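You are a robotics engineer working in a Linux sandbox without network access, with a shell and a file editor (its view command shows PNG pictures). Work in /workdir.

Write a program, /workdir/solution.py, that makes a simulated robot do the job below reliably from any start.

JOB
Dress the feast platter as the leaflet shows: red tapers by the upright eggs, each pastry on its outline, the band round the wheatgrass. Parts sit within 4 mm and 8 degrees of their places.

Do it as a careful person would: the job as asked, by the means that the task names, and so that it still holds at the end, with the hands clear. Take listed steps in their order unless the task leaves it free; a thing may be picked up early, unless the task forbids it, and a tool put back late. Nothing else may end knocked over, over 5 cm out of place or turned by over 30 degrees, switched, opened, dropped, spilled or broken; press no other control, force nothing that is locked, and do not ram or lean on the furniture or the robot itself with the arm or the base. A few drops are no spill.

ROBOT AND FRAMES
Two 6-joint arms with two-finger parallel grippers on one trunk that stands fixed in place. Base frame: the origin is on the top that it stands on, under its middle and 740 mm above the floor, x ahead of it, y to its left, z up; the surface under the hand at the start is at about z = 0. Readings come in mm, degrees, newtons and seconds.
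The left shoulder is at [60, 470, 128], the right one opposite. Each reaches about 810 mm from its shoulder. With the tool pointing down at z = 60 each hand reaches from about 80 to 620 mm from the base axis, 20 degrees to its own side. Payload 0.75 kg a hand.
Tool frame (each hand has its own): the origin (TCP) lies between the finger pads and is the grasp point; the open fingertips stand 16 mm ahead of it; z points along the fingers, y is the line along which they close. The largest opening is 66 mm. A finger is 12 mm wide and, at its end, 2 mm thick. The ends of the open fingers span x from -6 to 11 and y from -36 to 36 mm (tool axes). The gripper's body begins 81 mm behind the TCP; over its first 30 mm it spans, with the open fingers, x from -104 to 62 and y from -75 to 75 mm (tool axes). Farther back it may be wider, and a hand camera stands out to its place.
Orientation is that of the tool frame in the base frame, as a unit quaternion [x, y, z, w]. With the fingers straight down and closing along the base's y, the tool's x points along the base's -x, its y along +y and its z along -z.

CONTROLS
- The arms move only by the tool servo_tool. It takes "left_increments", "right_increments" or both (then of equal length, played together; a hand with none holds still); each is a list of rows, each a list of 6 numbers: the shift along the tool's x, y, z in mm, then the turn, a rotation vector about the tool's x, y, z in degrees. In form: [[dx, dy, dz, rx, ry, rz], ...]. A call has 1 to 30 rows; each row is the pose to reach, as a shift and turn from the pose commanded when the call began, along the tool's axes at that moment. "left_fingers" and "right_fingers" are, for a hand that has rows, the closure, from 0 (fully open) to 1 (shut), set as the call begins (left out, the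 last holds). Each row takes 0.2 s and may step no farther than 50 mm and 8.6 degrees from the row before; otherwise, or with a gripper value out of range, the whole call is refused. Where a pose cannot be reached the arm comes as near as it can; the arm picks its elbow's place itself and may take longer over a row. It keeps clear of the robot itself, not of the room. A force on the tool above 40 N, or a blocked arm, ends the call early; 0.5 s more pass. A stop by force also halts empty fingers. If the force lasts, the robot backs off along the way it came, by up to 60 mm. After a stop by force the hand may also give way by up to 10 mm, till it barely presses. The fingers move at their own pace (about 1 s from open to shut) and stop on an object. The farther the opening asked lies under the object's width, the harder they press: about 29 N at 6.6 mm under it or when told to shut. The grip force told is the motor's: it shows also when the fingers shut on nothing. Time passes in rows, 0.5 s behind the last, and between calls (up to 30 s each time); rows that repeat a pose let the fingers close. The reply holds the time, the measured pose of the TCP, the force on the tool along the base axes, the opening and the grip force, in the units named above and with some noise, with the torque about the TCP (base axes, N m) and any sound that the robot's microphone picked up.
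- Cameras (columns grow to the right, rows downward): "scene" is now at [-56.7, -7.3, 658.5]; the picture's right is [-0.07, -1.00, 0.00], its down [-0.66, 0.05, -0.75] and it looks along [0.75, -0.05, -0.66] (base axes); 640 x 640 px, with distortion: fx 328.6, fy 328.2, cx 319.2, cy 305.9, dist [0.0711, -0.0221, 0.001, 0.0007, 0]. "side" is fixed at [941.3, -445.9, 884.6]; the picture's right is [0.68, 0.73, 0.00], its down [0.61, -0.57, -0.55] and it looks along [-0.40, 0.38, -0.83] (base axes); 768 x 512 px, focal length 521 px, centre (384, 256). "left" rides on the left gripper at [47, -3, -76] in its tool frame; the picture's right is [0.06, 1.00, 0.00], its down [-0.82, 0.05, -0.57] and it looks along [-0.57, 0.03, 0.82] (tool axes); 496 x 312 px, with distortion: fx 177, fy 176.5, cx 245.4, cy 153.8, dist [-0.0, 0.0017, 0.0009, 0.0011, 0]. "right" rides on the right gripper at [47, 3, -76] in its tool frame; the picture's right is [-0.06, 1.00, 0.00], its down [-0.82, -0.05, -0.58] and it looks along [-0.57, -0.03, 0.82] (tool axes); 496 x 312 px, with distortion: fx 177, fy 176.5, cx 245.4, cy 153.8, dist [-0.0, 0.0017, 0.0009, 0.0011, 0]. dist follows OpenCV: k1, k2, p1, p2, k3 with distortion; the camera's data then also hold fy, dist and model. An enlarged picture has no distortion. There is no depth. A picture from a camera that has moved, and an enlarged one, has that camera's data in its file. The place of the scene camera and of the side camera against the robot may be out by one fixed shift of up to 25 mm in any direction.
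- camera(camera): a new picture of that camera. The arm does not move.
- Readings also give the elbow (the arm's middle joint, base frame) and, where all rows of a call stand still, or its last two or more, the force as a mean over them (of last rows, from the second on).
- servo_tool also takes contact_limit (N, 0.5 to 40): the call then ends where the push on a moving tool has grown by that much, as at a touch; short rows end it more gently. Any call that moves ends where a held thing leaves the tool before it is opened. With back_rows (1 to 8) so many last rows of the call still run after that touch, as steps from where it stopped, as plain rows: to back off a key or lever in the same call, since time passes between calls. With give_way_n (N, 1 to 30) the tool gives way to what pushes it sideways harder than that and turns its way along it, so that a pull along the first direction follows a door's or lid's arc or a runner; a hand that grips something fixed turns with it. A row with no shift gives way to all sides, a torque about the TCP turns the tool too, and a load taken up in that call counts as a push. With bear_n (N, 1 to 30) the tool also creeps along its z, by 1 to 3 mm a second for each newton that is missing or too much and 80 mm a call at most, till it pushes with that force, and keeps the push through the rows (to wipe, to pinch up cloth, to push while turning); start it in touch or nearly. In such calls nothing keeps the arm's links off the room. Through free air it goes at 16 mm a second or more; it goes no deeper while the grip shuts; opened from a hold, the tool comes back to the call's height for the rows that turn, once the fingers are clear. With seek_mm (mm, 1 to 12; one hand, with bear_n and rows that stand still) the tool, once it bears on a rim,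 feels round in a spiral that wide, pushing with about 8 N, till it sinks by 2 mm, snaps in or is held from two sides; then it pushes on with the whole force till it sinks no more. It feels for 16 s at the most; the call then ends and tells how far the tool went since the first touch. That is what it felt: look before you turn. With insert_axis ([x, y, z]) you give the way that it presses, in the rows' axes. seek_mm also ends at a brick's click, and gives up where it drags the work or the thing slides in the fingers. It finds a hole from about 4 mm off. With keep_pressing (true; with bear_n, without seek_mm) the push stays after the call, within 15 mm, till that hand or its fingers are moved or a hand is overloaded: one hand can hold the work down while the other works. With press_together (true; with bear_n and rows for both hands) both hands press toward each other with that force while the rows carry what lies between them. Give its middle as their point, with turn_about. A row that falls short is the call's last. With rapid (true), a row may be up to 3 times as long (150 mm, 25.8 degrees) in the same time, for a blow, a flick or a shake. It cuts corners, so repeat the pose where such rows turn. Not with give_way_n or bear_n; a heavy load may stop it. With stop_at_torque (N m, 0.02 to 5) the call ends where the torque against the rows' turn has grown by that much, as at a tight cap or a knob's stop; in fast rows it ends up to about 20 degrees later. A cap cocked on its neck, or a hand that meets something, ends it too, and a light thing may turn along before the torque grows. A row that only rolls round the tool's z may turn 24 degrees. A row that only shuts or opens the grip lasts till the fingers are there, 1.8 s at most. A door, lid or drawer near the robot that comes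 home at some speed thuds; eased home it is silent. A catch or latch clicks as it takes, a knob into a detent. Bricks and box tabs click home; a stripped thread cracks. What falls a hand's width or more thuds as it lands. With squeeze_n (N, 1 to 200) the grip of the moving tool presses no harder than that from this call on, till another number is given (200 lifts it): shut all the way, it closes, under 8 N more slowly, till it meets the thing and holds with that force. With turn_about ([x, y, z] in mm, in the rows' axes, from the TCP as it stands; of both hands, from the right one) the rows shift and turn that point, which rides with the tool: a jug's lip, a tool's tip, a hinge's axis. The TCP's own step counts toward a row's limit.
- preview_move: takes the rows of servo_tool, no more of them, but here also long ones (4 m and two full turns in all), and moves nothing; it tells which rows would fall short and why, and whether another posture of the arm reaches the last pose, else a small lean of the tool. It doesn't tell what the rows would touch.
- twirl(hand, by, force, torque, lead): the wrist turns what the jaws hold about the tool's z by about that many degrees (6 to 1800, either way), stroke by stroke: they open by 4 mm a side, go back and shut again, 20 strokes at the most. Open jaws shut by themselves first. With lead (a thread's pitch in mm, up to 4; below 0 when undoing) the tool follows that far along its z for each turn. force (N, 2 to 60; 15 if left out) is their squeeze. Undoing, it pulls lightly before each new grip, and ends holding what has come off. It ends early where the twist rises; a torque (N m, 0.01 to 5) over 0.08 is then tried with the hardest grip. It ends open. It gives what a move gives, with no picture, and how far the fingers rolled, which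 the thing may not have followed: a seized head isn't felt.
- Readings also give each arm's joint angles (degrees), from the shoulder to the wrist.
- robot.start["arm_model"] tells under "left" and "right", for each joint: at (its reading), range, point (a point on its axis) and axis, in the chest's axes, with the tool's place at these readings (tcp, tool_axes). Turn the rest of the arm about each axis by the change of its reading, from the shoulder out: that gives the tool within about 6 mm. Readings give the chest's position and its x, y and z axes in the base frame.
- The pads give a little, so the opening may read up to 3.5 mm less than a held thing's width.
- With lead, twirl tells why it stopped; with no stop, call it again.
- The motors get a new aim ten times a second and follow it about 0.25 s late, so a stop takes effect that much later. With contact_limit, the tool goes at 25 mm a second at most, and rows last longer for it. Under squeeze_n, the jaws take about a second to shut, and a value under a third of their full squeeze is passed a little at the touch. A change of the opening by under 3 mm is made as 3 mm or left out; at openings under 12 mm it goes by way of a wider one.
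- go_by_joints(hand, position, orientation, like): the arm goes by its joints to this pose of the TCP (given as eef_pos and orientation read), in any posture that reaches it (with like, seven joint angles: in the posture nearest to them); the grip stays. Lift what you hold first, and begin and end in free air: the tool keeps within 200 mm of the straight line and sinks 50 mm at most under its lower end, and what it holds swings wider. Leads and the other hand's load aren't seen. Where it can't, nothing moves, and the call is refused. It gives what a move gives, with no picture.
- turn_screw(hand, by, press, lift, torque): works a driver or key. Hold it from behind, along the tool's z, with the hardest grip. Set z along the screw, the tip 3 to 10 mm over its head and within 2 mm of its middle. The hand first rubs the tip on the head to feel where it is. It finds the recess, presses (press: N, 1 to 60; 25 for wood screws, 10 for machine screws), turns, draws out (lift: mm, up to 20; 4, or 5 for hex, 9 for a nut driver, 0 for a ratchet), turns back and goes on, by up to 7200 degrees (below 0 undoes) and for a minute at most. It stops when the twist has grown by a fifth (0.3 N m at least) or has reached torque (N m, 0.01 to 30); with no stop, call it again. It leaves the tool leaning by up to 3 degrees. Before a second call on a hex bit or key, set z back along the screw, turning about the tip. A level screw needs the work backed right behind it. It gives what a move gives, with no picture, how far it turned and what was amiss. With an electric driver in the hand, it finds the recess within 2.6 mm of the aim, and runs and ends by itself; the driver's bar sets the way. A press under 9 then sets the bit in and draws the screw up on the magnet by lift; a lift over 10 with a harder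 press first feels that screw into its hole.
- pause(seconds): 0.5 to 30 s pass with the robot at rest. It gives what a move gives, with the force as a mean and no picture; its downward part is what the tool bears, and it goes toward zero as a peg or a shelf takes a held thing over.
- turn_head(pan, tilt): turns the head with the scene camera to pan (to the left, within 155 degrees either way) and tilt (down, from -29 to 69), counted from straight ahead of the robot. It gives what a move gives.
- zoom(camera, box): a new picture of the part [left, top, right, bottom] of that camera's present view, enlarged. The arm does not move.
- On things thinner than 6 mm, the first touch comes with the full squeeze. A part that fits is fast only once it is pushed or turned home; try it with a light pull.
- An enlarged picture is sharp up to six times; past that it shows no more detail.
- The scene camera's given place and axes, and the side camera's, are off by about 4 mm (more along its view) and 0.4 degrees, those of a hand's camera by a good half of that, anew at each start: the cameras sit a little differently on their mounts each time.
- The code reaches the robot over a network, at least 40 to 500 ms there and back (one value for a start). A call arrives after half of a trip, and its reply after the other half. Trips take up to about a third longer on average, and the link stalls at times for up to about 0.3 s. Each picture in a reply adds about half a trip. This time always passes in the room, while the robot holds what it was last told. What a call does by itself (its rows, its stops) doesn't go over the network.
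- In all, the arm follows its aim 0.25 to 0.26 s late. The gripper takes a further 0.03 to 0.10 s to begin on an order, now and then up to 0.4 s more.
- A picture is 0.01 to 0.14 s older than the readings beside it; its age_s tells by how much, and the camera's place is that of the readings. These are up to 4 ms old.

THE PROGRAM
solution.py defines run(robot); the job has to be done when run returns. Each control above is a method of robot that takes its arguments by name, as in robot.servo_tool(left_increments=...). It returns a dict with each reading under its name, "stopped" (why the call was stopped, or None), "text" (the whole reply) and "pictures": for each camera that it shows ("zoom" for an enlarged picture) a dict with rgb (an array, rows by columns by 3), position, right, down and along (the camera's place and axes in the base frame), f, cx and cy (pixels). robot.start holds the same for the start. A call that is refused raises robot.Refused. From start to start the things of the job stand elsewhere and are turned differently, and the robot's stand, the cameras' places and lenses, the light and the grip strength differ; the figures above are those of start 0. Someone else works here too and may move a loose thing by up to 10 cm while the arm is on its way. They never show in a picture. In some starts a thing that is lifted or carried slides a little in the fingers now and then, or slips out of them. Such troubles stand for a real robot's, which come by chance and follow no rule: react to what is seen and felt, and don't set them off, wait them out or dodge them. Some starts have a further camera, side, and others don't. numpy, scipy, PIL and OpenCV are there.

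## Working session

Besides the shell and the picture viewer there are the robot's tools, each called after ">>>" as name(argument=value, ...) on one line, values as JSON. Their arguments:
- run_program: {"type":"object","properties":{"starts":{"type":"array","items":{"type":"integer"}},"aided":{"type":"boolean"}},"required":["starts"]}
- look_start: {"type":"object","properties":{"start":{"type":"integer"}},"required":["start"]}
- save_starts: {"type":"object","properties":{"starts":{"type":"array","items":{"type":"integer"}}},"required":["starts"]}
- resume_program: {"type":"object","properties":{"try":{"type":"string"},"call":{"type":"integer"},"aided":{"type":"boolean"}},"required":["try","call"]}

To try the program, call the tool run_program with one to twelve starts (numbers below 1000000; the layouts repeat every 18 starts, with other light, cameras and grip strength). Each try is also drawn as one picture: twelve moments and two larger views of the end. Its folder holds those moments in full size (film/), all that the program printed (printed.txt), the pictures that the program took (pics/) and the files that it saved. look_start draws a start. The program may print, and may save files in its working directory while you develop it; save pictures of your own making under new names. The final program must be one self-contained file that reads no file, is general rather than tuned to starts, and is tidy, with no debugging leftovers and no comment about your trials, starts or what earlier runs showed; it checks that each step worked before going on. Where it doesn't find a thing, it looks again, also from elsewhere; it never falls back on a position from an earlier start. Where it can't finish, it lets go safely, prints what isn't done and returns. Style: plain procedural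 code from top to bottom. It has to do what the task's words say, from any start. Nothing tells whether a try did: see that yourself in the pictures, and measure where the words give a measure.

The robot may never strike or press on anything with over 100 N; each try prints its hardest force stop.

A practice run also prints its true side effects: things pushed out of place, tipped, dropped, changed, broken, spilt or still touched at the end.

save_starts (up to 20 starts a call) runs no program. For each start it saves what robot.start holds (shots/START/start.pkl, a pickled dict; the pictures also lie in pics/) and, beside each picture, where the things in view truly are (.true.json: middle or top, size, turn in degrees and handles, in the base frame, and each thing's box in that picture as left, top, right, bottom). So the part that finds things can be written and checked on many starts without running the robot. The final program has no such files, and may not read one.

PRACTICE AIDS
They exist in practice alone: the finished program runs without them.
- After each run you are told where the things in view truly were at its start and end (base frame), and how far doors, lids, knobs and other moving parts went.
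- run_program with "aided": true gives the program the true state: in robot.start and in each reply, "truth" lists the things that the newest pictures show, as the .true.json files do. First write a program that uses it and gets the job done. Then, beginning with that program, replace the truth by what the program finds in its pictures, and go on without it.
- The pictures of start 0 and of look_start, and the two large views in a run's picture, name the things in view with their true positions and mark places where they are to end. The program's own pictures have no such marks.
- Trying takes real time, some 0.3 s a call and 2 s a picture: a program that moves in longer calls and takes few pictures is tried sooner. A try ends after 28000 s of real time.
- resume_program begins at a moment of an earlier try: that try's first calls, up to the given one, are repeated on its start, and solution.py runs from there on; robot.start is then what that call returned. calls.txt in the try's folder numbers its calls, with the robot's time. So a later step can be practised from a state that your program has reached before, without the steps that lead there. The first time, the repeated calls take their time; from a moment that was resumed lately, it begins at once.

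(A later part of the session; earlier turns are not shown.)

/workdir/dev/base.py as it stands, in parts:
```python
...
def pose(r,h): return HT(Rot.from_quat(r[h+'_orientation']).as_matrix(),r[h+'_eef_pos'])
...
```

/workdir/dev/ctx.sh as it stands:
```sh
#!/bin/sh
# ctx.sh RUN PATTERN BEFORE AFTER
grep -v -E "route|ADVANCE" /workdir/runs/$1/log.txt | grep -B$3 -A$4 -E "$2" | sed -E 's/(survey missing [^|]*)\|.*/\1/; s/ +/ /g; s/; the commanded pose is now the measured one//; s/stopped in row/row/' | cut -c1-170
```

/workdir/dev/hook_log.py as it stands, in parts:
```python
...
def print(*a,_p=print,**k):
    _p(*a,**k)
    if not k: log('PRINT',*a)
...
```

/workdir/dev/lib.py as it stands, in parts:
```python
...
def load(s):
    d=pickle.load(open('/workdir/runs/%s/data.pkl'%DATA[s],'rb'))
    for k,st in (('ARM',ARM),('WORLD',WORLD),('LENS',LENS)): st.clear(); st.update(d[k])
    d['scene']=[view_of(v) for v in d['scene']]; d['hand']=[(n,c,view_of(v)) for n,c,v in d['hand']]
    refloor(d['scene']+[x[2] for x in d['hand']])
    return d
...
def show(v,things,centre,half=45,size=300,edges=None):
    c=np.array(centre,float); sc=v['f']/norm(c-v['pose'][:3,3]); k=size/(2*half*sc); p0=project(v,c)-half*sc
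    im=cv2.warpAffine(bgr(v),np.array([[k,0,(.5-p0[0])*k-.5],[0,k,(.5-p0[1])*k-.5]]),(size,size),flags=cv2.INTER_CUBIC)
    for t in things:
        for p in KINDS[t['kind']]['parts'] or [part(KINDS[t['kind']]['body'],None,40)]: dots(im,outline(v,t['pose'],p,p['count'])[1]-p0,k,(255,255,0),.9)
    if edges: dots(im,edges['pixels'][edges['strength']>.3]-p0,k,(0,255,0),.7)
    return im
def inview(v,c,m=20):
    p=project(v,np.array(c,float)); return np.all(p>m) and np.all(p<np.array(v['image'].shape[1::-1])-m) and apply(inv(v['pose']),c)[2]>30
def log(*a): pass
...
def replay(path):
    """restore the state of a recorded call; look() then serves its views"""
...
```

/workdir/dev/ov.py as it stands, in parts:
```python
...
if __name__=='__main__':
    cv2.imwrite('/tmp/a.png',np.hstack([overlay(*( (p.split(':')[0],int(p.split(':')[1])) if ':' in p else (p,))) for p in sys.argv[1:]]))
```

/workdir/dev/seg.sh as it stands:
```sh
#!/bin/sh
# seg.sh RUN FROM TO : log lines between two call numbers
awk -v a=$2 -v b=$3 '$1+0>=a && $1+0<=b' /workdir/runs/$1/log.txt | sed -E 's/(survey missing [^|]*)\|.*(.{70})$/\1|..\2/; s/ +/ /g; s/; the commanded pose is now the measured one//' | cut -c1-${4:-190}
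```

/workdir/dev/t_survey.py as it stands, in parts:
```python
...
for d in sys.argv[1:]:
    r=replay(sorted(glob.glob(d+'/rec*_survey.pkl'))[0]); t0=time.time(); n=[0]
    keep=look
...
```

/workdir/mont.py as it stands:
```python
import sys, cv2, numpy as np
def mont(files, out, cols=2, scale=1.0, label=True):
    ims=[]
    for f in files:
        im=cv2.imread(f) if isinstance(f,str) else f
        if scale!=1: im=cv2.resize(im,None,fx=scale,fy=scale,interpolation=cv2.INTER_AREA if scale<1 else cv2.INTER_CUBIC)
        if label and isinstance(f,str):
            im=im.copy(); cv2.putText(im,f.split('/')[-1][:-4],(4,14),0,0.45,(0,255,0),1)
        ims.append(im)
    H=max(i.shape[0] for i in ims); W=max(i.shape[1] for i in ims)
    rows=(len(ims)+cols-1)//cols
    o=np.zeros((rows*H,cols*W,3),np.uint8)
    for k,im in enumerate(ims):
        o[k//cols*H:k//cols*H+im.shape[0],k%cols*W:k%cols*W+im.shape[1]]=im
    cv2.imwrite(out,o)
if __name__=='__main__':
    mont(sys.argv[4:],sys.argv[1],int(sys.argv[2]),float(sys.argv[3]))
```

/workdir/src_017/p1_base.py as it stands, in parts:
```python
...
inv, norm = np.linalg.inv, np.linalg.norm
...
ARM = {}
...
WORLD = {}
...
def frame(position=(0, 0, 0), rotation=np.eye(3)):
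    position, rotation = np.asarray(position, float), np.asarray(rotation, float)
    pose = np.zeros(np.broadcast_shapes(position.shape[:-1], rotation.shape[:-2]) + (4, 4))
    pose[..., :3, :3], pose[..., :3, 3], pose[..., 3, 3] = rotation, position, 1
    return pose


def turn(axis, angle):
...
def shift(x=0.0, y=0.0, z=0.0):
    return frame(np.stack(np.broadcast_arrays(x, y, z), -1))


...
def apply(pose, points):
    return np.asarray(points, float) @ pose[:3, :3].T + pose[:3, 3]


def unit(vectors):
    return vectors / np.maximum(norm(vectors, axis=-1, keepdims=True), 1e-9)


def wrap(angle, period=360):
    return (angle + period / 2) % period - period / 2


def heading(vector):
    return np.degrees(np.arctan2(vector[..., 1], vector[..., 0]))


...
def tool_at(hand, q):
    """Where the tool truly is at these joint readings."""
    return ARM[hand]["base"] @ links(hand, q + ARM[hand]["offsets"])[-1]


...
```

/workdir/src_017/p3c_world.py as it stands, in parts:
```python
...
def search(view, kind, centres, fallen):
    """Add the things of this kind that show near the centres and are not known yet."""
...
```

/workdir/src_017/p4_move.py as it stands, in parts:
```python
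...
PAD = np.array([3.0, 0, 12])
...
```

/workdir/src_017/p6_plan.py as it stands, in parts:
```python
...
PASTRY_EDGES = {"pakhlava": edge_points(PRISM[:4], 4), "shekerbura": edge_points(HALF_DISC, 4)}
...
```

```bash
cd /workdir && cat > dev/t_push.py <<'EOF'
exec(open('/workdir/dev/lib.py').read())
M,P='shekerbura','pakhlava'
D=[(M,694.5,248.3,-6,667.3,243,703.1,230.5,712.9,249,19,30),(P,696.8,111.6,65,670.8,102.1,693.5,89.4,706.5,112,79,50),(M,669.6,295.3,142,656.1,325.6,684.8,300.7,676.6,279.3,122,25),
(M,700.9,354.3,166,724.7,394.4,729.4,338.6,695.3,320.5,145,25),(P,688.2,181.4,79,673.5,141.6,697.7,170.9,702.6,196.2,99,35),(M,621.5,200.6,-16,609.9,247.9,637.8,213.9,622.5,184.9,-20,20),
(M,661,330.1,177,630.6,322.8,667.6,314.2,679.6,326.4,181,20),(M,679.7,326.3,-179,666.7,290.3,697.1,313.2,688.2,341.7,-166,25),(M,624.2,185.1,-20,587.4,159.2,613.4,158.4,632.6,191.7,-14,20),
(P,689.8,278.5,88,681.6,238.9,695.4,260.9,699.1,290.3,104,25),(M,702.5,209.4,164,682.3,175,731.7,201.2,713.4,226.9,181,40),(M,669.6,295.3,142,656.1,325.6,684.8,300.7,676.6,279.3,122,25)][:-1]
def push(kind,pose,tip,way,c,phi,r):
    rim, normals = PASTRY_EDGES[kind]
    tip = apply(inv(pose), tip) * [1, 1, 0]
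    gaps = np.sum((tip - rim) * normals, 1) - r
    if gaps.max() > 0: return pose
    inward, lever = -normals[np.argmax(gaps)], np.cross([0, 0, 1], tip) / c
    mobility = np.eye(3) + np.outer(lever, lever)
    slant = wrap(heading(np.linalg.solve(mobility, way @ pose[:3, :3])) - heading(inward))
    force = apply(turn("z", np.clip(slant, -phi, phi)), inward)
    force *= -gaps.max() / (inward @ mobility @ force)
    return pose @ frame(force) @ turn("z", np.degrees(lever @ force / c))
def sim(d,*a):
    p=shift(d[1],d[2])@turn('z',d[3]); A,B=np.r_[d[4:6],0],np.r_[d[6:8],0]
    for t in np.linspace(0,1,25): p=push(d[0],p,A+(B-A)*t,unit(B-A),*a)
    return np.r_[p[:2,3]-d[8:10],wrap(heading(p[:3,0])-d[10])]
R=[]
for a in itertools.product((17,24,30,36,44,54),(10,20,30,45),(4,6,8)):
    e=np.array([sim(d,*a) for d in D]); R.append((np.sqrt(np.mean(e**2*[1,1,.3])),a,e))
R.sort(key=lambda r:r[0])
for r in R[:6]: print('%.1f'%r[0],r[1])
for d,e in zip(D,R[0][2]): print(d[0][:3],'turned %.0f'%wrap(d[10]-d[3]),e)
EOF
python3 dev/t_push.py; for s in 5 6 12 13; do echo "== $s"; grep -A9 -E "plan shek.*open (66|55).*final 0" runs/016_start$s/log.txt | grep -E "plan shek|fingers|held|PRINT" | sed -E 's/ +/ /g' | cut -c1-170 | head -14; done
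```

```text
5.9 (30, 10, 4)
6.0 (30, 20, 4)
6.0 (36, 10, 4)
6.1 (30, 30, 4)
6.1 (36, 20, 4)
6.2 (36, 30, 4)
she turned 25 [ 5.9 -2.9 -4.9]
pak turned 14 [ 1.7 -0.1 -1.6]
she turned -20 [ 5.4 -5.4  3.5]
she turned -21 [ -6.3   7.6 -13.4]
pak turned 20 [ 1.4 -0.6  1.3]
she turned -4 [ 14.4   1.7 -26.1]
she turned 4 [ 4.7  8.9 10.1]
she turned 13 [2.3 4.  8.1]
she turned 6 [ 1.3 -6.9 10.7]
pak turned 16 [-0.4 -2.3 -1.4]
she turned 17 [ 7.8  8.3 16.4]
== 5
 777/292 1354s plan shekerbura [684. 281.6 0. ] ('lean 32 32 open 66 66 final 0', [[3.4, 2.1, 0.8, 2.2], [1.9, 1.9, 0.3, 0.3]])
 779/293 1362s plan shekerbura [683.9 281.3 0.6] ('lean 33 32 open 66 66 final 0', [[2.7, 2.1, 0.8, 2.2], [1.9, 1.9, 0.3, 0.3]])
 787/293 1376s fingers {'left': (0.0, 39.0, 2.7)}
 790/295 1377s held SLID l0.35/0.9 s0.00/0.0 l0.66/1.0 l0.66/1.0 s0.34/0.0 gap 39.0 moved [-5.4 -1.3 0.5] [-0.8 3.6 2.6] 
 790/295 1377s plan shekerbura [688.8 282.1 38.6] None
 790/295 1377s PRINT Trouble: no way was found to move the shekerbura
 791/295 1380s fingers {'left': (0.0, 39.0, 2.9)}
 791/295 1380s plan shekerbura [688.8 282.1 38.6] None
 791/295 1380s PRINT Trouble: no way was found to move the shekerbura
 798/297 1391s plan shekerbura [686.5 283.4 0. ] ('lean 40 40 open 55 66 final 0', [[4.1, 1.5, 1.1, 2.8], [0.8, 0.8, 0.3, 0.3]])
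 800/298 1401s plan shekerbura [684.8 284.2 0.5] ('lean 39 40 open 55 66 final 0', [[3.1, 1.5, 1.1, 2.8], [0.8, 0.8, 0.3, 0.3]])
 807/298 1412s fingers {'left': (0.0, 35.9, 3.3)}
 810/300 1414s held l0.43/1.0 s0.00/0.0 l0.48/1.0 l0.52/1.0 s0.00/0.0 gap 35.9 moved [0.4 0.3 0.2] [-0.6 0.1 2.3] 
 810/300 1414s plan shekerbura [684.8 284.2 32. ] ('lean 39 40 open None 55 final 0', [[0.0, 2.2, 1.2, 3.4], [0.0, 0.0, 0.0, 0.0]])
== 6
== 12
 826/295 1536s plan shekerbura [688.7 315.4 0.1] ('lean 24 24 open 66 66 final 0', [[1.0, 0.5, 0.2, 0.8], [0.5, 0.5, 0.3, 0.3]])
 828/296 1544s plan shekerbura [687. 314.2 1. ] ('lean 24 24 open 55 55 final 0', [[0.9, 0.5, 0.2, 0.8], [0.0, 0.0, 0.3, 0.3]])
 837/296 1558s fingers {'left': (0.0, 34.0, 2.7)}
 840/298 1560s held l0.84/1.0 s0.18/0.2 gap 34.0 moved [-0.1 0.5 -0.2] [-0. 0. 0.7] 
 840/298 1560s plan shekerbura [684.2 313.7 31. ] ('lean 23 25 open None 55 final 0', [[0.0, 0.5, 0.2, 1.2], [0.0, 0.0, 0.3, 0.3]])
 845/301 1570s held l0.77/1.0 s0.62/0.9 gap 34.0 moved [ 0. 0.4 -0.4] [-0.6 -0.2 -0.1] 
 848/302 1574s held l0.83/1.0 gap 34.0 moved [-0. -0. -0.] [-0. 0. -0.] 
 902/319 1680s plan shekerbura [637.5 217.9 6.8] ('lean 40 48 open 66 66 final 0', [[4.8, 3.4, 1.2, 2.5], [2.2, 2.2, 0.3, 0.3]])
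 904/320 1688s plan shekerbura [635.3 218. 8.1] ('lean 41 48 open 66 66 final 0', [[5.2, 3.4, 1.2, 2.5], [2.2, 2.2, 0.3, 0.3]])
 914/320 1707s fingers {'left': (0.0, 26.2, 3.2)}
 915/320 1709s PRINT Trouble: the shekerbura is not in the hand
 916/320 1710s fingers {'left': (0.0, 0.2, 0.0)}
 917/320 1712s fingers {'left': (10.2, 10.3, 0.1)}
 923/323 1720s plan shekerbura [639.8 214.5 6.6] ('lean 39 48 open 66 66 final 0', [[2.5, 2.7, 1.5, 2.8], [2.9, 2.9, 0.0, 0.0]])
== 13
 733/279 1302s plan shekerbura [675.6 239.2 0. ] ('lean 32 32 open 55 66 final 0', [[1.9, 1.0, 0.7, 1.8], [0.8, 0.8, 0.3, 0.3]])
 735/280 1309s plan shekerbura [675.6 239.7 0.6] ('lean 26 24 open 55 66 final 0', [[1.2, 0.6, 0.8, 1.8], [0.8, 0.8, 0.3, 0.3]])
 740/280 1318s fingers {'left': (0.0, 37.4, 2.1)}
 743/282 1320s held l0.48/0.9 s0.78/0.5 gap 37.4 moved [0.2 0.6 0.4] [ 0.4 -0.3 -0.3] 
 743/282 1320s plan shekerbura [674.6 239.4 36.3] ('lean 25 25 open None 55 final 0', [[0.0, 1.2, 0.7, 2.4], [0.0, 0.0, 0.3, 0.3]])
 747/285 1328s held l0.42/1.0 s0.60/0.6 l0.45/1.0 l0.47/1.0 s0.59/0.6 gap 37.4 moved [-0.2 0.4 0.4] [ 0. -0.3 -0.9] 
 749/286 1331s held l0.44/1.0 l0.48/1.0 l0.47/1.0 gap 37.4 moved [ 0. -0. 0.] [ 0. -0. -0.] 
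```

```bash
cd /workdir && for s in 9 12 16; do echo "== $s"; dev/ctx.sh 017_start$s "slipped out|a move was stopped" 7 2; done; echo; dev/ctx.sh 017_start12 "red taper is no longer" 3 7
```

```text
== 9
 561/212 975s plan pakhlava [410. 230.2 10.1] ('lean 16 16 open 53.2 53.2 final 1', [[1.0, 0.9], [0.3, 0.3]])
 563/213 980s inspect change [ 0.2 -0.1 0.1 0.2 0.3 -0.2] err [-0.1 -0.6 -3.5] tilt 0/0
 563/213 980s plan pakhlava [409.8 230.3 10.3] ('lean 16 16 open 53.2 53.2 final 1', [[0.8, 0.9], [0.3, 0.3]])
 565/213 983s settle [ 0.4 -0.3 -0.5] n 0 F [ 1. -1.9 2.7]
 566/213 984s settle [ 0.3 0.3 -0.7] n 0 F [ 2.1 -2.7 3.5]
 567/213 988s fingers {'left': (0.0, 33.8, 3.9)}
 568/213 990s STOPPED row 6 (left hand): the held thing left the tool
 568/213 990s PRINT Trouble: a move was stopped: row 6 (left hand): the held thing left the tool
 569/213 991s STOPPED row 1 (left hand): the held thing left the tool
 569/213 991s fingers {'left': (0.0, 11.8, 0.0)}
== 12
 572/258 988s plan pakhlava [482.5 213.1 10.4] ('lean 6 5 open 53.2 53.2 final 1', [[0.3, 0.5], [0.0, 0.0]])
 575/258 993s settle [0.4 0.5 0.4] n 1 F [-6.2 4.6 -1.2]
 577/258 995s settle [ 0.7 -0.6 -0.4] n 1 F [-6.6 4.1 -1.7]
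 578/258 999s fingers {'left': (0.0, 33.6, 2.3)}
 581/260 1001s held l0.77/1.0 s0.76/0.4 gap 33.6 moved [-0.1 0.2 0. ] [ 0. -0.3 0.4] err [ 0. -0.2 -3.4] tilt 1/0
 581/260 1001s plan pakhlava [481.5 215.1 42.3] ('lean 6 4 open None 47.2 final 1', [[0.0, 0.7], [0.0, 0.0]])
 582/260 1006s STOPPED row 9 (left hand): the held thing left the tool
 582/260 1006s PRINT Trouble: the pakhlava slipped out
 583/260 1007s fingers {'left': (0.0, 0.0, 0.0)}
 584/260 1009s fingers {'left': (10.0, 10.1, 0.0)}
== 16
 740/275 1229s plan shekerbura [563.2 176.5 10.7] ('lean 10 11 open 55 49 final 1', [[0.4, 0.8], [0.3, 0.3]])
 742/275 1232s settle [0.4 1. 0.7] n 0 F [ 1.6 -0.6 3.4]
 745/275 1235s settle [-0.4 0.1 0.9] n 2 F [-7.4 4.1 -2.6]
 746/275 1239s fingers {'left': (0.0, 34.4, 4.0)}
 749/277 1241s held l0.80/1.0 s0.53/0.3 gap 34.4 moved [-0.3 -0.7 0.4] [ 0.4 -0.7 -0.4] 
 749/277 1241s plan shekerbura [563.1 176.3 42. ] ('lean 10 10 open None 49 final 1', [[0.0, 0.7], [0.0, 0.0]])
 750/277 1243s STOPPED row 6 (left hand): the held thing left the tool
 750/277 1243s PRINT Trouble: the shekerbura slipped out
 751/277 1245s fingers {'left': (0.0, 0.0, 16.1)}
 752/277 1247s fingers {'left': (10.0, 10.1, 0.0)}

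 291/123 527s fingers {'right': (25.0, 25.2, 0.0)}
 295/125 536s survey missing {} 
 295/125 536s plan red taper [474.2 -42.7 5. ] ('lean 20 20 open 31 31 final 1', [[0.8, 0.5], [0.2, 0.2]])
 297/126 543s PRINT Trouble: the red taper is no longer where it was
 299/126 546s fingers {'right': (41.3, 41.4, 0.1)}
 314/139 554s admit red taper [ 311.1 -700.5 6.1] yaw -71 tilt 90 a 0.43
 314/139 554s survey missing {} 
 314/139 554s plan red taper [ 311.1 -700.5 6.1] None
 314/139 554s PRINT Trouble: no way was found to move the red taper
 322/145 576s survey missing {} 
 322/145 576s plan red taper [ 311.1 -700.5 6.1] None
```

```bash
cd /workdir && ls runs/017_start16/film runs/017_start12/film | head -40; python3 - <<'EOF'
from PIL import Image
for s in (9,10,12,15,16):
    print(Image.open(f'/workdir/runs/017_start{s}/film.png').size)
EOF
```

```text
runs/017_start12/film:
00_0s.png
01_56s.png
02_148s.png
03_233s.png
04_449s.png
05_700s.png
06_962s.png
07_1191s.png
08_1636s.png
09_2011s.png
10_2611s.png
11_2768s.png

runs/017_start16/film:
00_0s.png
01_57s.png
02_111s.png
03_187s.png
04_294s.png
05_464s.png
06_645s.png
07_850s.png
08_1050s.png
09_1298s.png
10_1600s.png
11_1876s.png
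(1280, 1000)
(1280, 1000)
(1280, 1000)
(1280, 1000)
(1280, 1000)
```

```bash
cd /workdir && dev/seg.sh 017_start12 270 296 200; for s in 9 12 16; do ls runs/017_start$s/rec*survey* | tr '\n' ' ' | sed 's/runs[^ ]*rec//g; s/_survey.pkl//g'; echo; done
```

```text
 272/116 504s held r0.27/0.8 s0.33/0.2 r0.43/0.9 r0.45/0.8 s0.00/0.2 gap 11.3 moved [0. 0. 0.] [-0. 0. 0.] err [-0.5 -0.6 -1.2] tilt 0/3
 273/116 507s settle [ 0.4 0.1 -0.9] n 0 F [1.5 1.6 3.2]
 274/117 507s held r0.29/0.7 r0.47/0.8 r0.45/0.9 gap 11.3 moved [-0. -0. -0.] [ 0. 0. -0.] err [-0.8 0.2 -1.1] tilt 0/3
 274/117 507s lower 22 True [ 0.4 0.1 -0.9] 0.2 deg
 278/117 513s settle [1.8 1.3 5.3] n 3 F [ 0.2 0.4 10.2]
 279/118 513s held SLID r0.15/0.7 r0.45/0.7 r0.42/0.8 gap 11.3 moved [0. 0. 0.] [ 0. 0. -0.] err [ 0.5 1. -9. ] tilt 1/5
 279/118 513s lower 4 False [1.8 1.3 5.3] 0.7 deg
 279/118 513s plan red taper [485.1 -42.2 14.3] ('lean 23 22 open None 25 final 1', [[0.0, 0.8], [0.0, 0.0]])
 279/118 513s route 5 rows top 112
 283/121 515s held r0.26/0.8 s0.10/0.2 r0.33/1.0 r0.30/1.0 s0.37/0.2 gap 11.3 moved [ 0. -0. 0.] [-0. 0. 0.] err [ 0.3 1.3 -8.7] tilt 0/5
 286/121 521s settle [ 0.6 0.2 -0.3] n 2 F [-6.2 -4.5 -2.6]
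 287/122 521s held r0.10/0.8 r0.40/0.9 r0.37/0.7 gap 11.3 moved [0. 0. 0.] [ 0. -0. -0.] err [ 0.6 1.3 -8.5] tilt 0/5
 287/122 521s lower 22 True [ 0.6 0.2 -0.3] 0.1 deg
 289/122 524s settle [-0.1 -0.5 0.2] n 1 F [1.3 1. 2.6]
 290/123 524s held r0.26/0.7 r0.41/0.8 r0.28/0.8 gap 11.3 moved [ 0. -0. -0.] [-0. 0. 0.] err [-0. 0.4 -9. ] tilt 0/2
 290/123 524s lower 4 True [-0.1 -0.5 0.2] 0.4 deg
 291/123 527s fingers {'right': (25.0, 25.2, 0.0)}
 295/125 536s survey missing {} |.. pot 0.1/0 red 0.6/1 red 0.7/0 red 9.1/0 yel 1.0/1 yel 0.8/1 ban 1.0/0
 295/125 536s ADVANCE ('red taper', 'yellow taper') doubt 0.0
 295/125 536s plan red taper [474.2 -42.7 5. ] ('lean 20 20 open 31 31 final 1', [[0.8, 0.5], [0.2, 0.2]])
0010 0036 0062 0088 0116 0141 0164 0196 0225 0255 0270 0300 0328 0366 0399 0425 0451 0480 0503 0529 0559 0573 0604 0637 0663 0671 0689 0694 0700 0706 0712 0718 0724 0730 0754 0790 0817 0830 0841 0873 0900 0927 
0010 0036 0062 0096 0124 0147 0173 0203 0227 0257 0293 0301 0316 0324 0332 0340 0348 0356 0364 0372 0396 0425 0449 0485 0502 0529 0567 0587 0638 0677 0715 0750 0783 0825 0840 0857 0898 0939 0980 1021 1062 1103 1144 1191 1222 1259 1283 1331 1355 1395 1432 
0010 0036 0062 0088 0113 0151 0179 0202 0231 0261 0290 0319 0345 0368 0397 0423 0449 0474 0497 0525 0557 0585 0599 0627 0669 0698 0736 0755 0795 0810 0825 0864 0903 0942 0981 1008 1035 1062 1075 
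```

View /workdir/runs/017_start16/film.png

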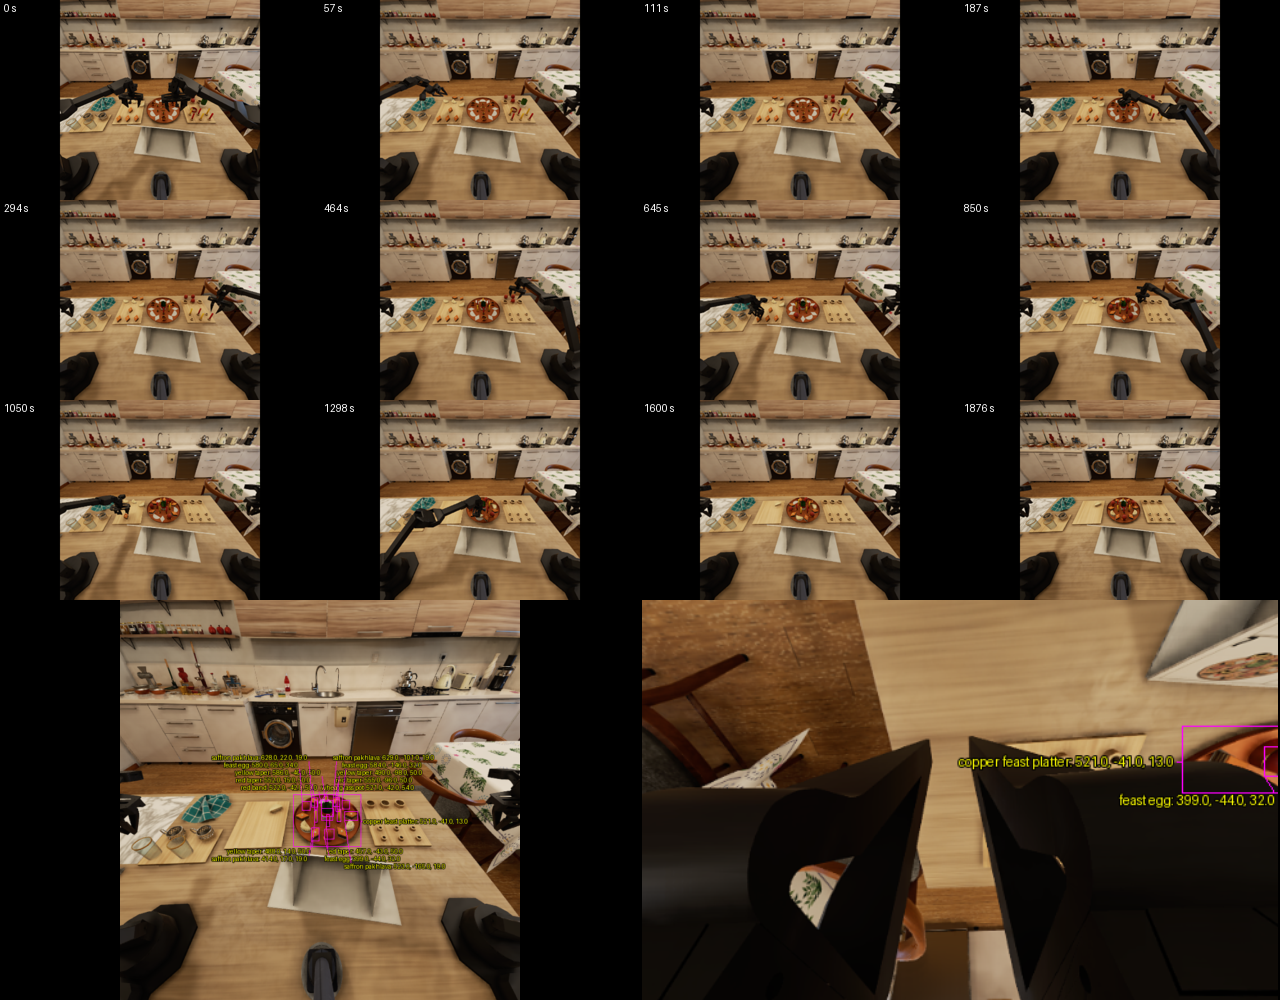

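```bash
cd /workdir && cat > /tmp/t.py <<'EOF'
exec(open('/workdir/dev/lib.py').read())
ims=[]
for p,c in (('runs/017_start16/rec0825_survey.pkl',(550,200,20)),('runs/017_start12/rec0840_survey.pkl',(605,145,15)),('runs/017_start12/rec0301_survey.pkl',(474,-42,40)),('runs/017_start12/rec0301_survey.pkl',(311,-700,5))):
    r=replay(p); c=np.array(c,float); vs=[v for v in r['views'] if inview(v,c)]; v=max(vs,key=lambda v:v['f'])
    ims.append(show(v,[],c,80,400))
    if 'start12/rec0840' in p: print([t for t in r['truth'] if 'pakh' in t['name']][-1], WORLD['platter'][:2,3],WORLD['boards'][0][:2,3],r['off'])
cv2.imwrite('/tmp/a.png',np.hstack(ims))
EOF
python3 /tmp/t.py
```

```text
{'name': 'saffron pakhlava', 'centre': [594.0, 148.0, 17.0], 'size': [66.0, 40.0, 28.0], 'yaw': 172.0, 'tilt': 90, 'foot_top_z': [-17.0, 51.0]} [541.5 -39.5] [487.  287.7] [1.3 4.4 0. ]
```

View /tmp/a.png

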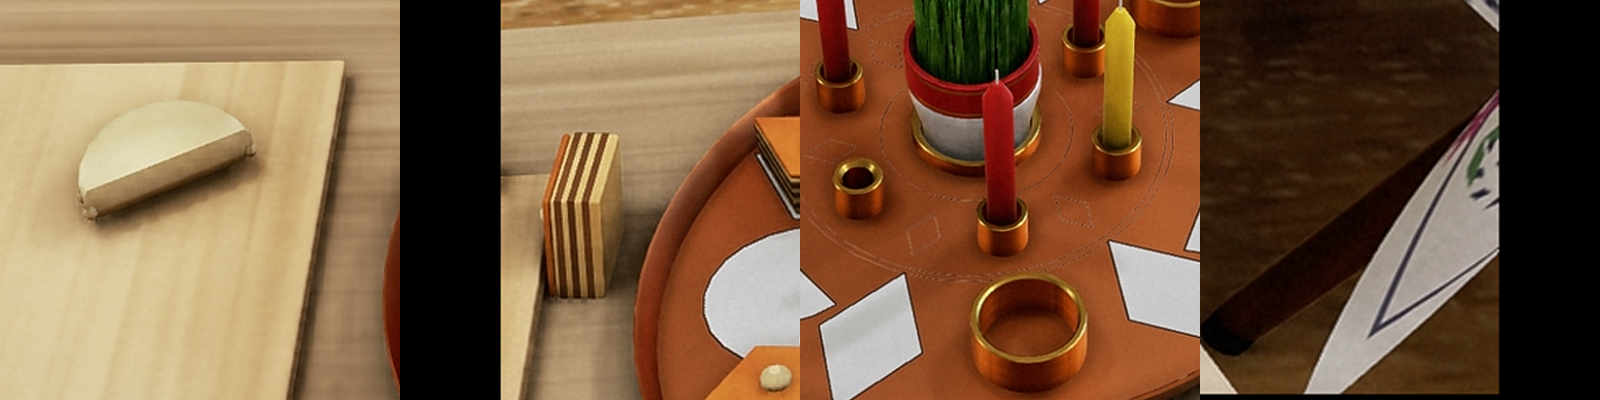

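```bash
cd /workdir && cat > dev/slips.py <<'EOF'
exec(open('/workdir/dev/lib.py').read())
import re
for d in sys.argv[1:]:
    L=open(d+'/log.txt').read().split('\n'); M=pickle.load(open(d+'/moves.pkl','rb'))
    S=sorted(glob.glob(d+'/state*.pkl')); st=pickle.load(open(S[-1],'rb')); ARM.update(st['ARM'])
    rim=0; sl=[]
    for i,l in enumerate(L):
        if 'SLID' in l: sl.append(int(l.split('/')[0]))
        if 'left the tool' in l and 'STOPPED' in l:
            c=int(l.split('/')[0]); h=re.search(r'\((\w+) hand',l).group(1); m=[m for m in M if m[0]==c and m[1]==h]
            if not m: continue
            m=m[0]
            if not m[-1]: rim+=1; continue
            k=[x for x in L[:i] if ' plan ' in x][-1].split('plan ')[1].split(' [')[0]
            print(d[5:],c,k,'row',re.search(r'row (\d+)',l).group(1),'of',m[3],'pad from',apply(tool_at(h,m[5]),PAD),'at',apply(tool_at(h,m[7]),PAD))
    print(d[5:],'rim slips',rim,'slid',sl)
EOF
python3 dev/slips.py runs/016_start* runs/017_start*
```

```text
016_start0 rim slips 0 slid [416, 933, 949, 977]
016_start10 576 pakhlava row 3 of 5 pad from [533.3 199.5  20.7] at [533.8 199.6  40.8]
016_start10 632 pakhlava row 6 of 5 pad from [528.9 274.5  20.9] at [529.3 275.1  53.1]
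016_start10 652 pakhlava row 4 of 5 pad from [530.  273.9  24.9] at [529.8 271.6  48.9]
016_start10 671 pakhlava row 4 of 5 pad from [527.3 272.7  21.6] at [524.9 273.   39.8]
016_start10 919 pakhlava row 12 of 33 pad from [434.9 330.2  54.6] at [435.7 335.1  53.3]
016_start10 rim slips 2 slid [125, 461, 521, 529, 539, 543, 581, 676, 889, 918]
016_start11 rim slips 2 slid [125, 240, 980]
016_start12 rim slips 3 slid [937, 941]
016_start13 rim slips 0 slid []
016_start2 707 pakhlava row 5 of 4 pad from [681.8 343.7  47.3] at [684.2 344.3  25.4]
016_start2 725 pakhlava row 11 of 21 pad from [691.1 344.7  47.5] at [585.5 328.6  60.6]
016_start2 849 shekerbura row 6 of 5 pad from [581.6 355.5  22.7] at [581.3 354.4  57.6]
016_start2 rim slips 1 slid [82, 138, 617, 724, 783, 871]
016_start4 rim slips 1 slid [614, 770]
016_start5 rim slips 4 slid [414, 790]
016_start6 506 pakhlava row 26 of 46 pad from [405.6 364.3  58.5] at [412.9 376.8  59. ]
016_start6 1527 pakhlava row 3 of 5 pad from [420.  269.8  22.9] at [418.8 270.1  42.6]
016_start6 rim slips 1 slid [505, 529, 552, 575, 598, 623, 647, 670, 693, 718, 741, 764, 787, 811, 834, 857, 880, 904, 929, 956, 979, 1002, 1025, 1048, 1076, 1104, 1127, 1152, 1175, 1198, 1221, 1244, 1267, 1291, 1316, 1339, 1363, 1386, 1411, 1435, 1458, 1481, 1504, 1532, 1566, 1593, 1620, 1644, 1667, 1690, 1713, 1736, 1762, 1785, 1813, 1836, 1861, 1884, 1907, 1931, 1954, 1977, 2001, 2026, 2050, 2074, 2097, 2120, 2145, 2168, 2192, 2215, 2238, 2265]
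016_start7 rim slips 0 slid []
016_start8 rim slips 0 slid []
016_start9 993 shekerbura row 11 of 24 pad from [579.5 256.7  54. ] at [531.2 173.5  50.3]
016_start9 rim slips 0 slid [112, 473]
017_start0 rim slips 1 slid []
017_start10 rim slips 7 slid [197, 201, 306]
017_start11 rim slips 1 slid []
017_start12 582 pakhlava row 9 of 10 pad from [482.6 214.2  52. ] at [450.   38.7  50.7]
017_start12 rim slips 4 slid [279, 615, 1382]
017_start14 rim slips 6 slid [130]
017_start15 rim slips 0 slid []
017_start16 750 shekerbura row 6 of 24 pad from [561.4 175.   54.5] at [558.3 170.1 127.1]
017_start16 rim slips 0 slid [413]
017_start17 rim slips 1 slid []
017_start3 rim slips 5 slid [515, 860]
017_start6 619 pakhlava row 6 of 5 pad from [411.2 185.4  16.8] at [411.9 183.6  53.6]
017_start6 rim slips 5 slid [126, 832, 856, 946]
017_start7 rim slips 0 slid []
017_start9 568 pakhlava row 6 of 5 pad from [409.5 230.4  19. ] at [410.7 230.1  57.8]
017_start9 rim slips 0 slid [545, 747]
```

```bash
cd /workdir && for s in 3 6 9 10 12 14 16; do awk -v s=$s '/ plan /{k=$0; sub(/.*plan /,"",k); sub(/ \[.*/,"",k)} /SLID/{l=$0; sub(/SLID.*gap/,"gap",l); print s, k, l; getline; if ($0 ~ /lower/) {getline; getline; getline; if ($0 ~ /held/) {sub(/held.*gap/,"   then gap"); print $0}}}' runs/017_start$s/log.txt | sed -E 's/ +/ /g' | cut -c1-150; done; echo; cat runs/017_start*/log.txt | awk '/ plan /{k=$0; sub(/.*plan /,"",k); sub(/ \[.*/,"",k)} /route .* top/{t[k]=t[k]" "$NF} END{for(k in t) print k":"t[k]}' | python3 -c "
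import sys,numpy as np
for l in sys.stdin:
    k,v=l.split(':'); v=np.array(v.split(),float); print(k,len(v),np.percentile(v,[10,30,50,70,90,100]))"; grep -h "fingers {'left': (0.0, 3[0-9]" runs/017_start*/log.txt | sed -E 's/.*, ([0-9.]+)\)\}/\1/' | python3 -c "
import sys,numpy as np; v=np.array(sys.stdin.read().split(),float); print(np.percentile(v,[0,10,50,90,100]))"
```

```text
3 pakhlava 515/212 1020s held gap 34.3 moved [-0.3 0.5 -2.1] [-0.2 -2.8 0.5] err [-0.1 0.8 -0.6] tilt 3/0
3 shekerbura 860/317 1746s held gap 33.5 moved [-0.4 -1.1 1.4] [-0.5 2.2 0.3] 
6 red taper 126/ 60 256s held gap 11.3 moved [-0.5 -0.3 -2.4] [ 0.7 -5.2 0.2] err [ 1.6 -0.8 1.2] tilt 6/1
6 shekerbura 832/304 1677s held gap 34.1 moved [1.2 0.4 2. ] [-0.4 2.5 1.1] 
6 shekerbura 856/314 1720s held gap 34.3 moved [-0.7 1.6 0.9] [2.6 0.9 1.3] 
6 shekerbura 946/334 1927s held gap 33.6 moved [3.7 0.9 0.5] [ 0.3 -1.3 0.1] 
9 pakhlava 545/208 952s held gap 33.1 moved [ 0.2 -0.5 4.2] [ 0. 1.4 -0. ] err [-0. -1.1 -2.3] tilt 1/4
9 shekerbura 747/287 1269s held gap 34.4 moved [-1.2 1.1 2.7] [2.2 0.7 0.4] 
10 red taper 197/ 88 363s held gap 11.2 moved [ 0.3 -0.1 -2.4] [ 0.7 -5. 0.6] err [ 2.2 -1.7 0.8] tilt 6/0
10 red taper 201/ 91 369s held gap 11.2 moved [0.7 0.1 1.7] [-0.6 4.5 -1.3] err [ 0.2 0.6 -0.4] tilt 5/5
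10 red taper 306/127 577s held gap 11.2 moved [ 1.7 0.1 -2.9] [-0.7 0.3 -0.3] err [ 0.4 -0.1 2.7] tilt 1/3
12 red taper 279/118 513s held gap 11.3 moved [0. 0. 0.] [ 0. 0. -0.] err [ 0.5 1. -9. ] tilt 1/5
 283/121 515s then gap 11.3 moved [ 0. -0. 0.] [-0. 0. 0.] err [ 0.3 1.3 -8.7] tilt 0/5
12 pakhlava 615/281 1060s held gap 33.6 moved [0.6 0.2 3.1] [ 1. 1.2 -0.2] err [ 0.3 0. -2.7] tilt 1/3
12 shekerbura 1382/688 2642s held gap 34.6 moved [-1.5 1.3 0.7] [-0.3 -0.5 0.3] 
14 yellow taper 130/ 60 252s held gap 10.8 moved [ 1.1 -0.1 -0.5] [ 0.6 -3.3 0.4] err [-0.3 0.3 -1.1] tilt 3/2
16 pakhlava 413/170 658s held gap 33.6 moved [-0.1 0. 4.6] [-0.2 0.9 -0.1] err [-0.4 -1.4 -3. ] tilt 1/3

red taper 44 [119.3 125.  139.  162.5 197.3 220. ]
yellow taper 38 [120.1 127.  146.5 185.4 205.  251. ]
shekerbura 44 [ 63.   69.8  76.  113.9 144.7 150. ]
pot 13 [126.2 127.  127.  128.4 129.  131. ]
egg 44 [ 85.   88.9  92.  114.1 159.4 163. ]
band 12 [141.2 145.  147.  147.  147.9 149. ]
pakhlava 78 [ 63.   70.1  76.   87.9 139.3 160. ]
[1.6  2.36 3.6  4.5  5.2 ]
```

```bash
cd /workdir && python3 - <<'EOF'
import re,glob,numpy as np
np.set_printoptions(precision=1,suppress=True,linewidth=200)
for d in sorted(glob.glob('runs/017_start*')):
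    k=None; F={}
    for l in open(d+'/log.txt'):
        if ' plan ' in l: k=l.split(' plan ')[1].split(' [')[0].split()[-1]
        m=re.findall(r"'(\w+)': \(0.0, ([\d.]+), ([\d.]+)\)",l)
        if 'fingers' in l and m:
            for h,g,f in m:
                if float(g)>3: F.setdefault('rim' if len(m)==2 else 'pastry' if k in('pakhlava','shekerbura') else k,[]).append(float(f))
    print(d[9:],' '.join('%s %.1f±%.1f'%(k,np.mean(v),np.std(v)) for k,v in F.items()))
EOF
```

```text
start0 pot 7.4±0.0 band 2.8±0.0 taper 10.8±1.1 rim 19.6±2.9 egg 6.3±0.7 pastry 3.6±0.8
start10 pot 7.5±0.0 band 2.9±0.0 taper 9.6±0.7 rim 18.3±2.9 egg 5.8±0.6 pastry 3.1±0.8
start11 pot 7.4±0.0 band 2.4±0.0 taper 9.0±1.1 rim 15.8±2.5 egg 5.7±0.3 pastry 3.0±0.5
start12 pot 8.2±0.0 band 1.8±0.0 taper 8.7±0.3 rim 16.0±2.6 egg 5.9±0.5 pastry 2.9±0.5
start14 pot 5.7±0.0 band 3.9±0.0 taper 12.4±0.6 rim 18.2±3.5 egg 5.5±1.8 pastry 3.8±0.6
start15 pot 6.5±0.0 band 2.6±0.0 taper 12.1±1.0 rim 19.1±4.3 egg 6.7±1.6 pastry 3.9±0.7
start16 pot 6.0±0.0 band 3.2±0.0 taper 11.5±1.1 egg 6.2±1.6 rim 21.8±3.7 pastry 3.6±0.8
start17 pot 6.6±0.0 band 3.6±0.0 taper 11.0±2.0 rim 21.7±4.3 egg 6.8±1.3 pastry 4.0±1.0
start3 pot 7.9±0.0 band 1.6±0.0 taper 8.2±0.5 rim 17.0±2.2 egg 5.9±0.2 pastry 3.5±0.6
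start6 pot 6.8±0.0 band 3.2±0.0 taper 10.5±2.9 rim 21.3±4.9 egg 7.0±1.2 pastry 3.5±0.8
start7 pot 8.1±0.0 band 3.4±0.0 taper 8.4±0.8 rim 15.2±2.4 egg 6.0±0.6 pastry 2.9±0.7
start9 pot 6.5±0.0 band 3.3±0.0 taper 11.7±2.1 rim 19.7±4.6 egg 7.4±1.0 pastry 3.3±1.2
```

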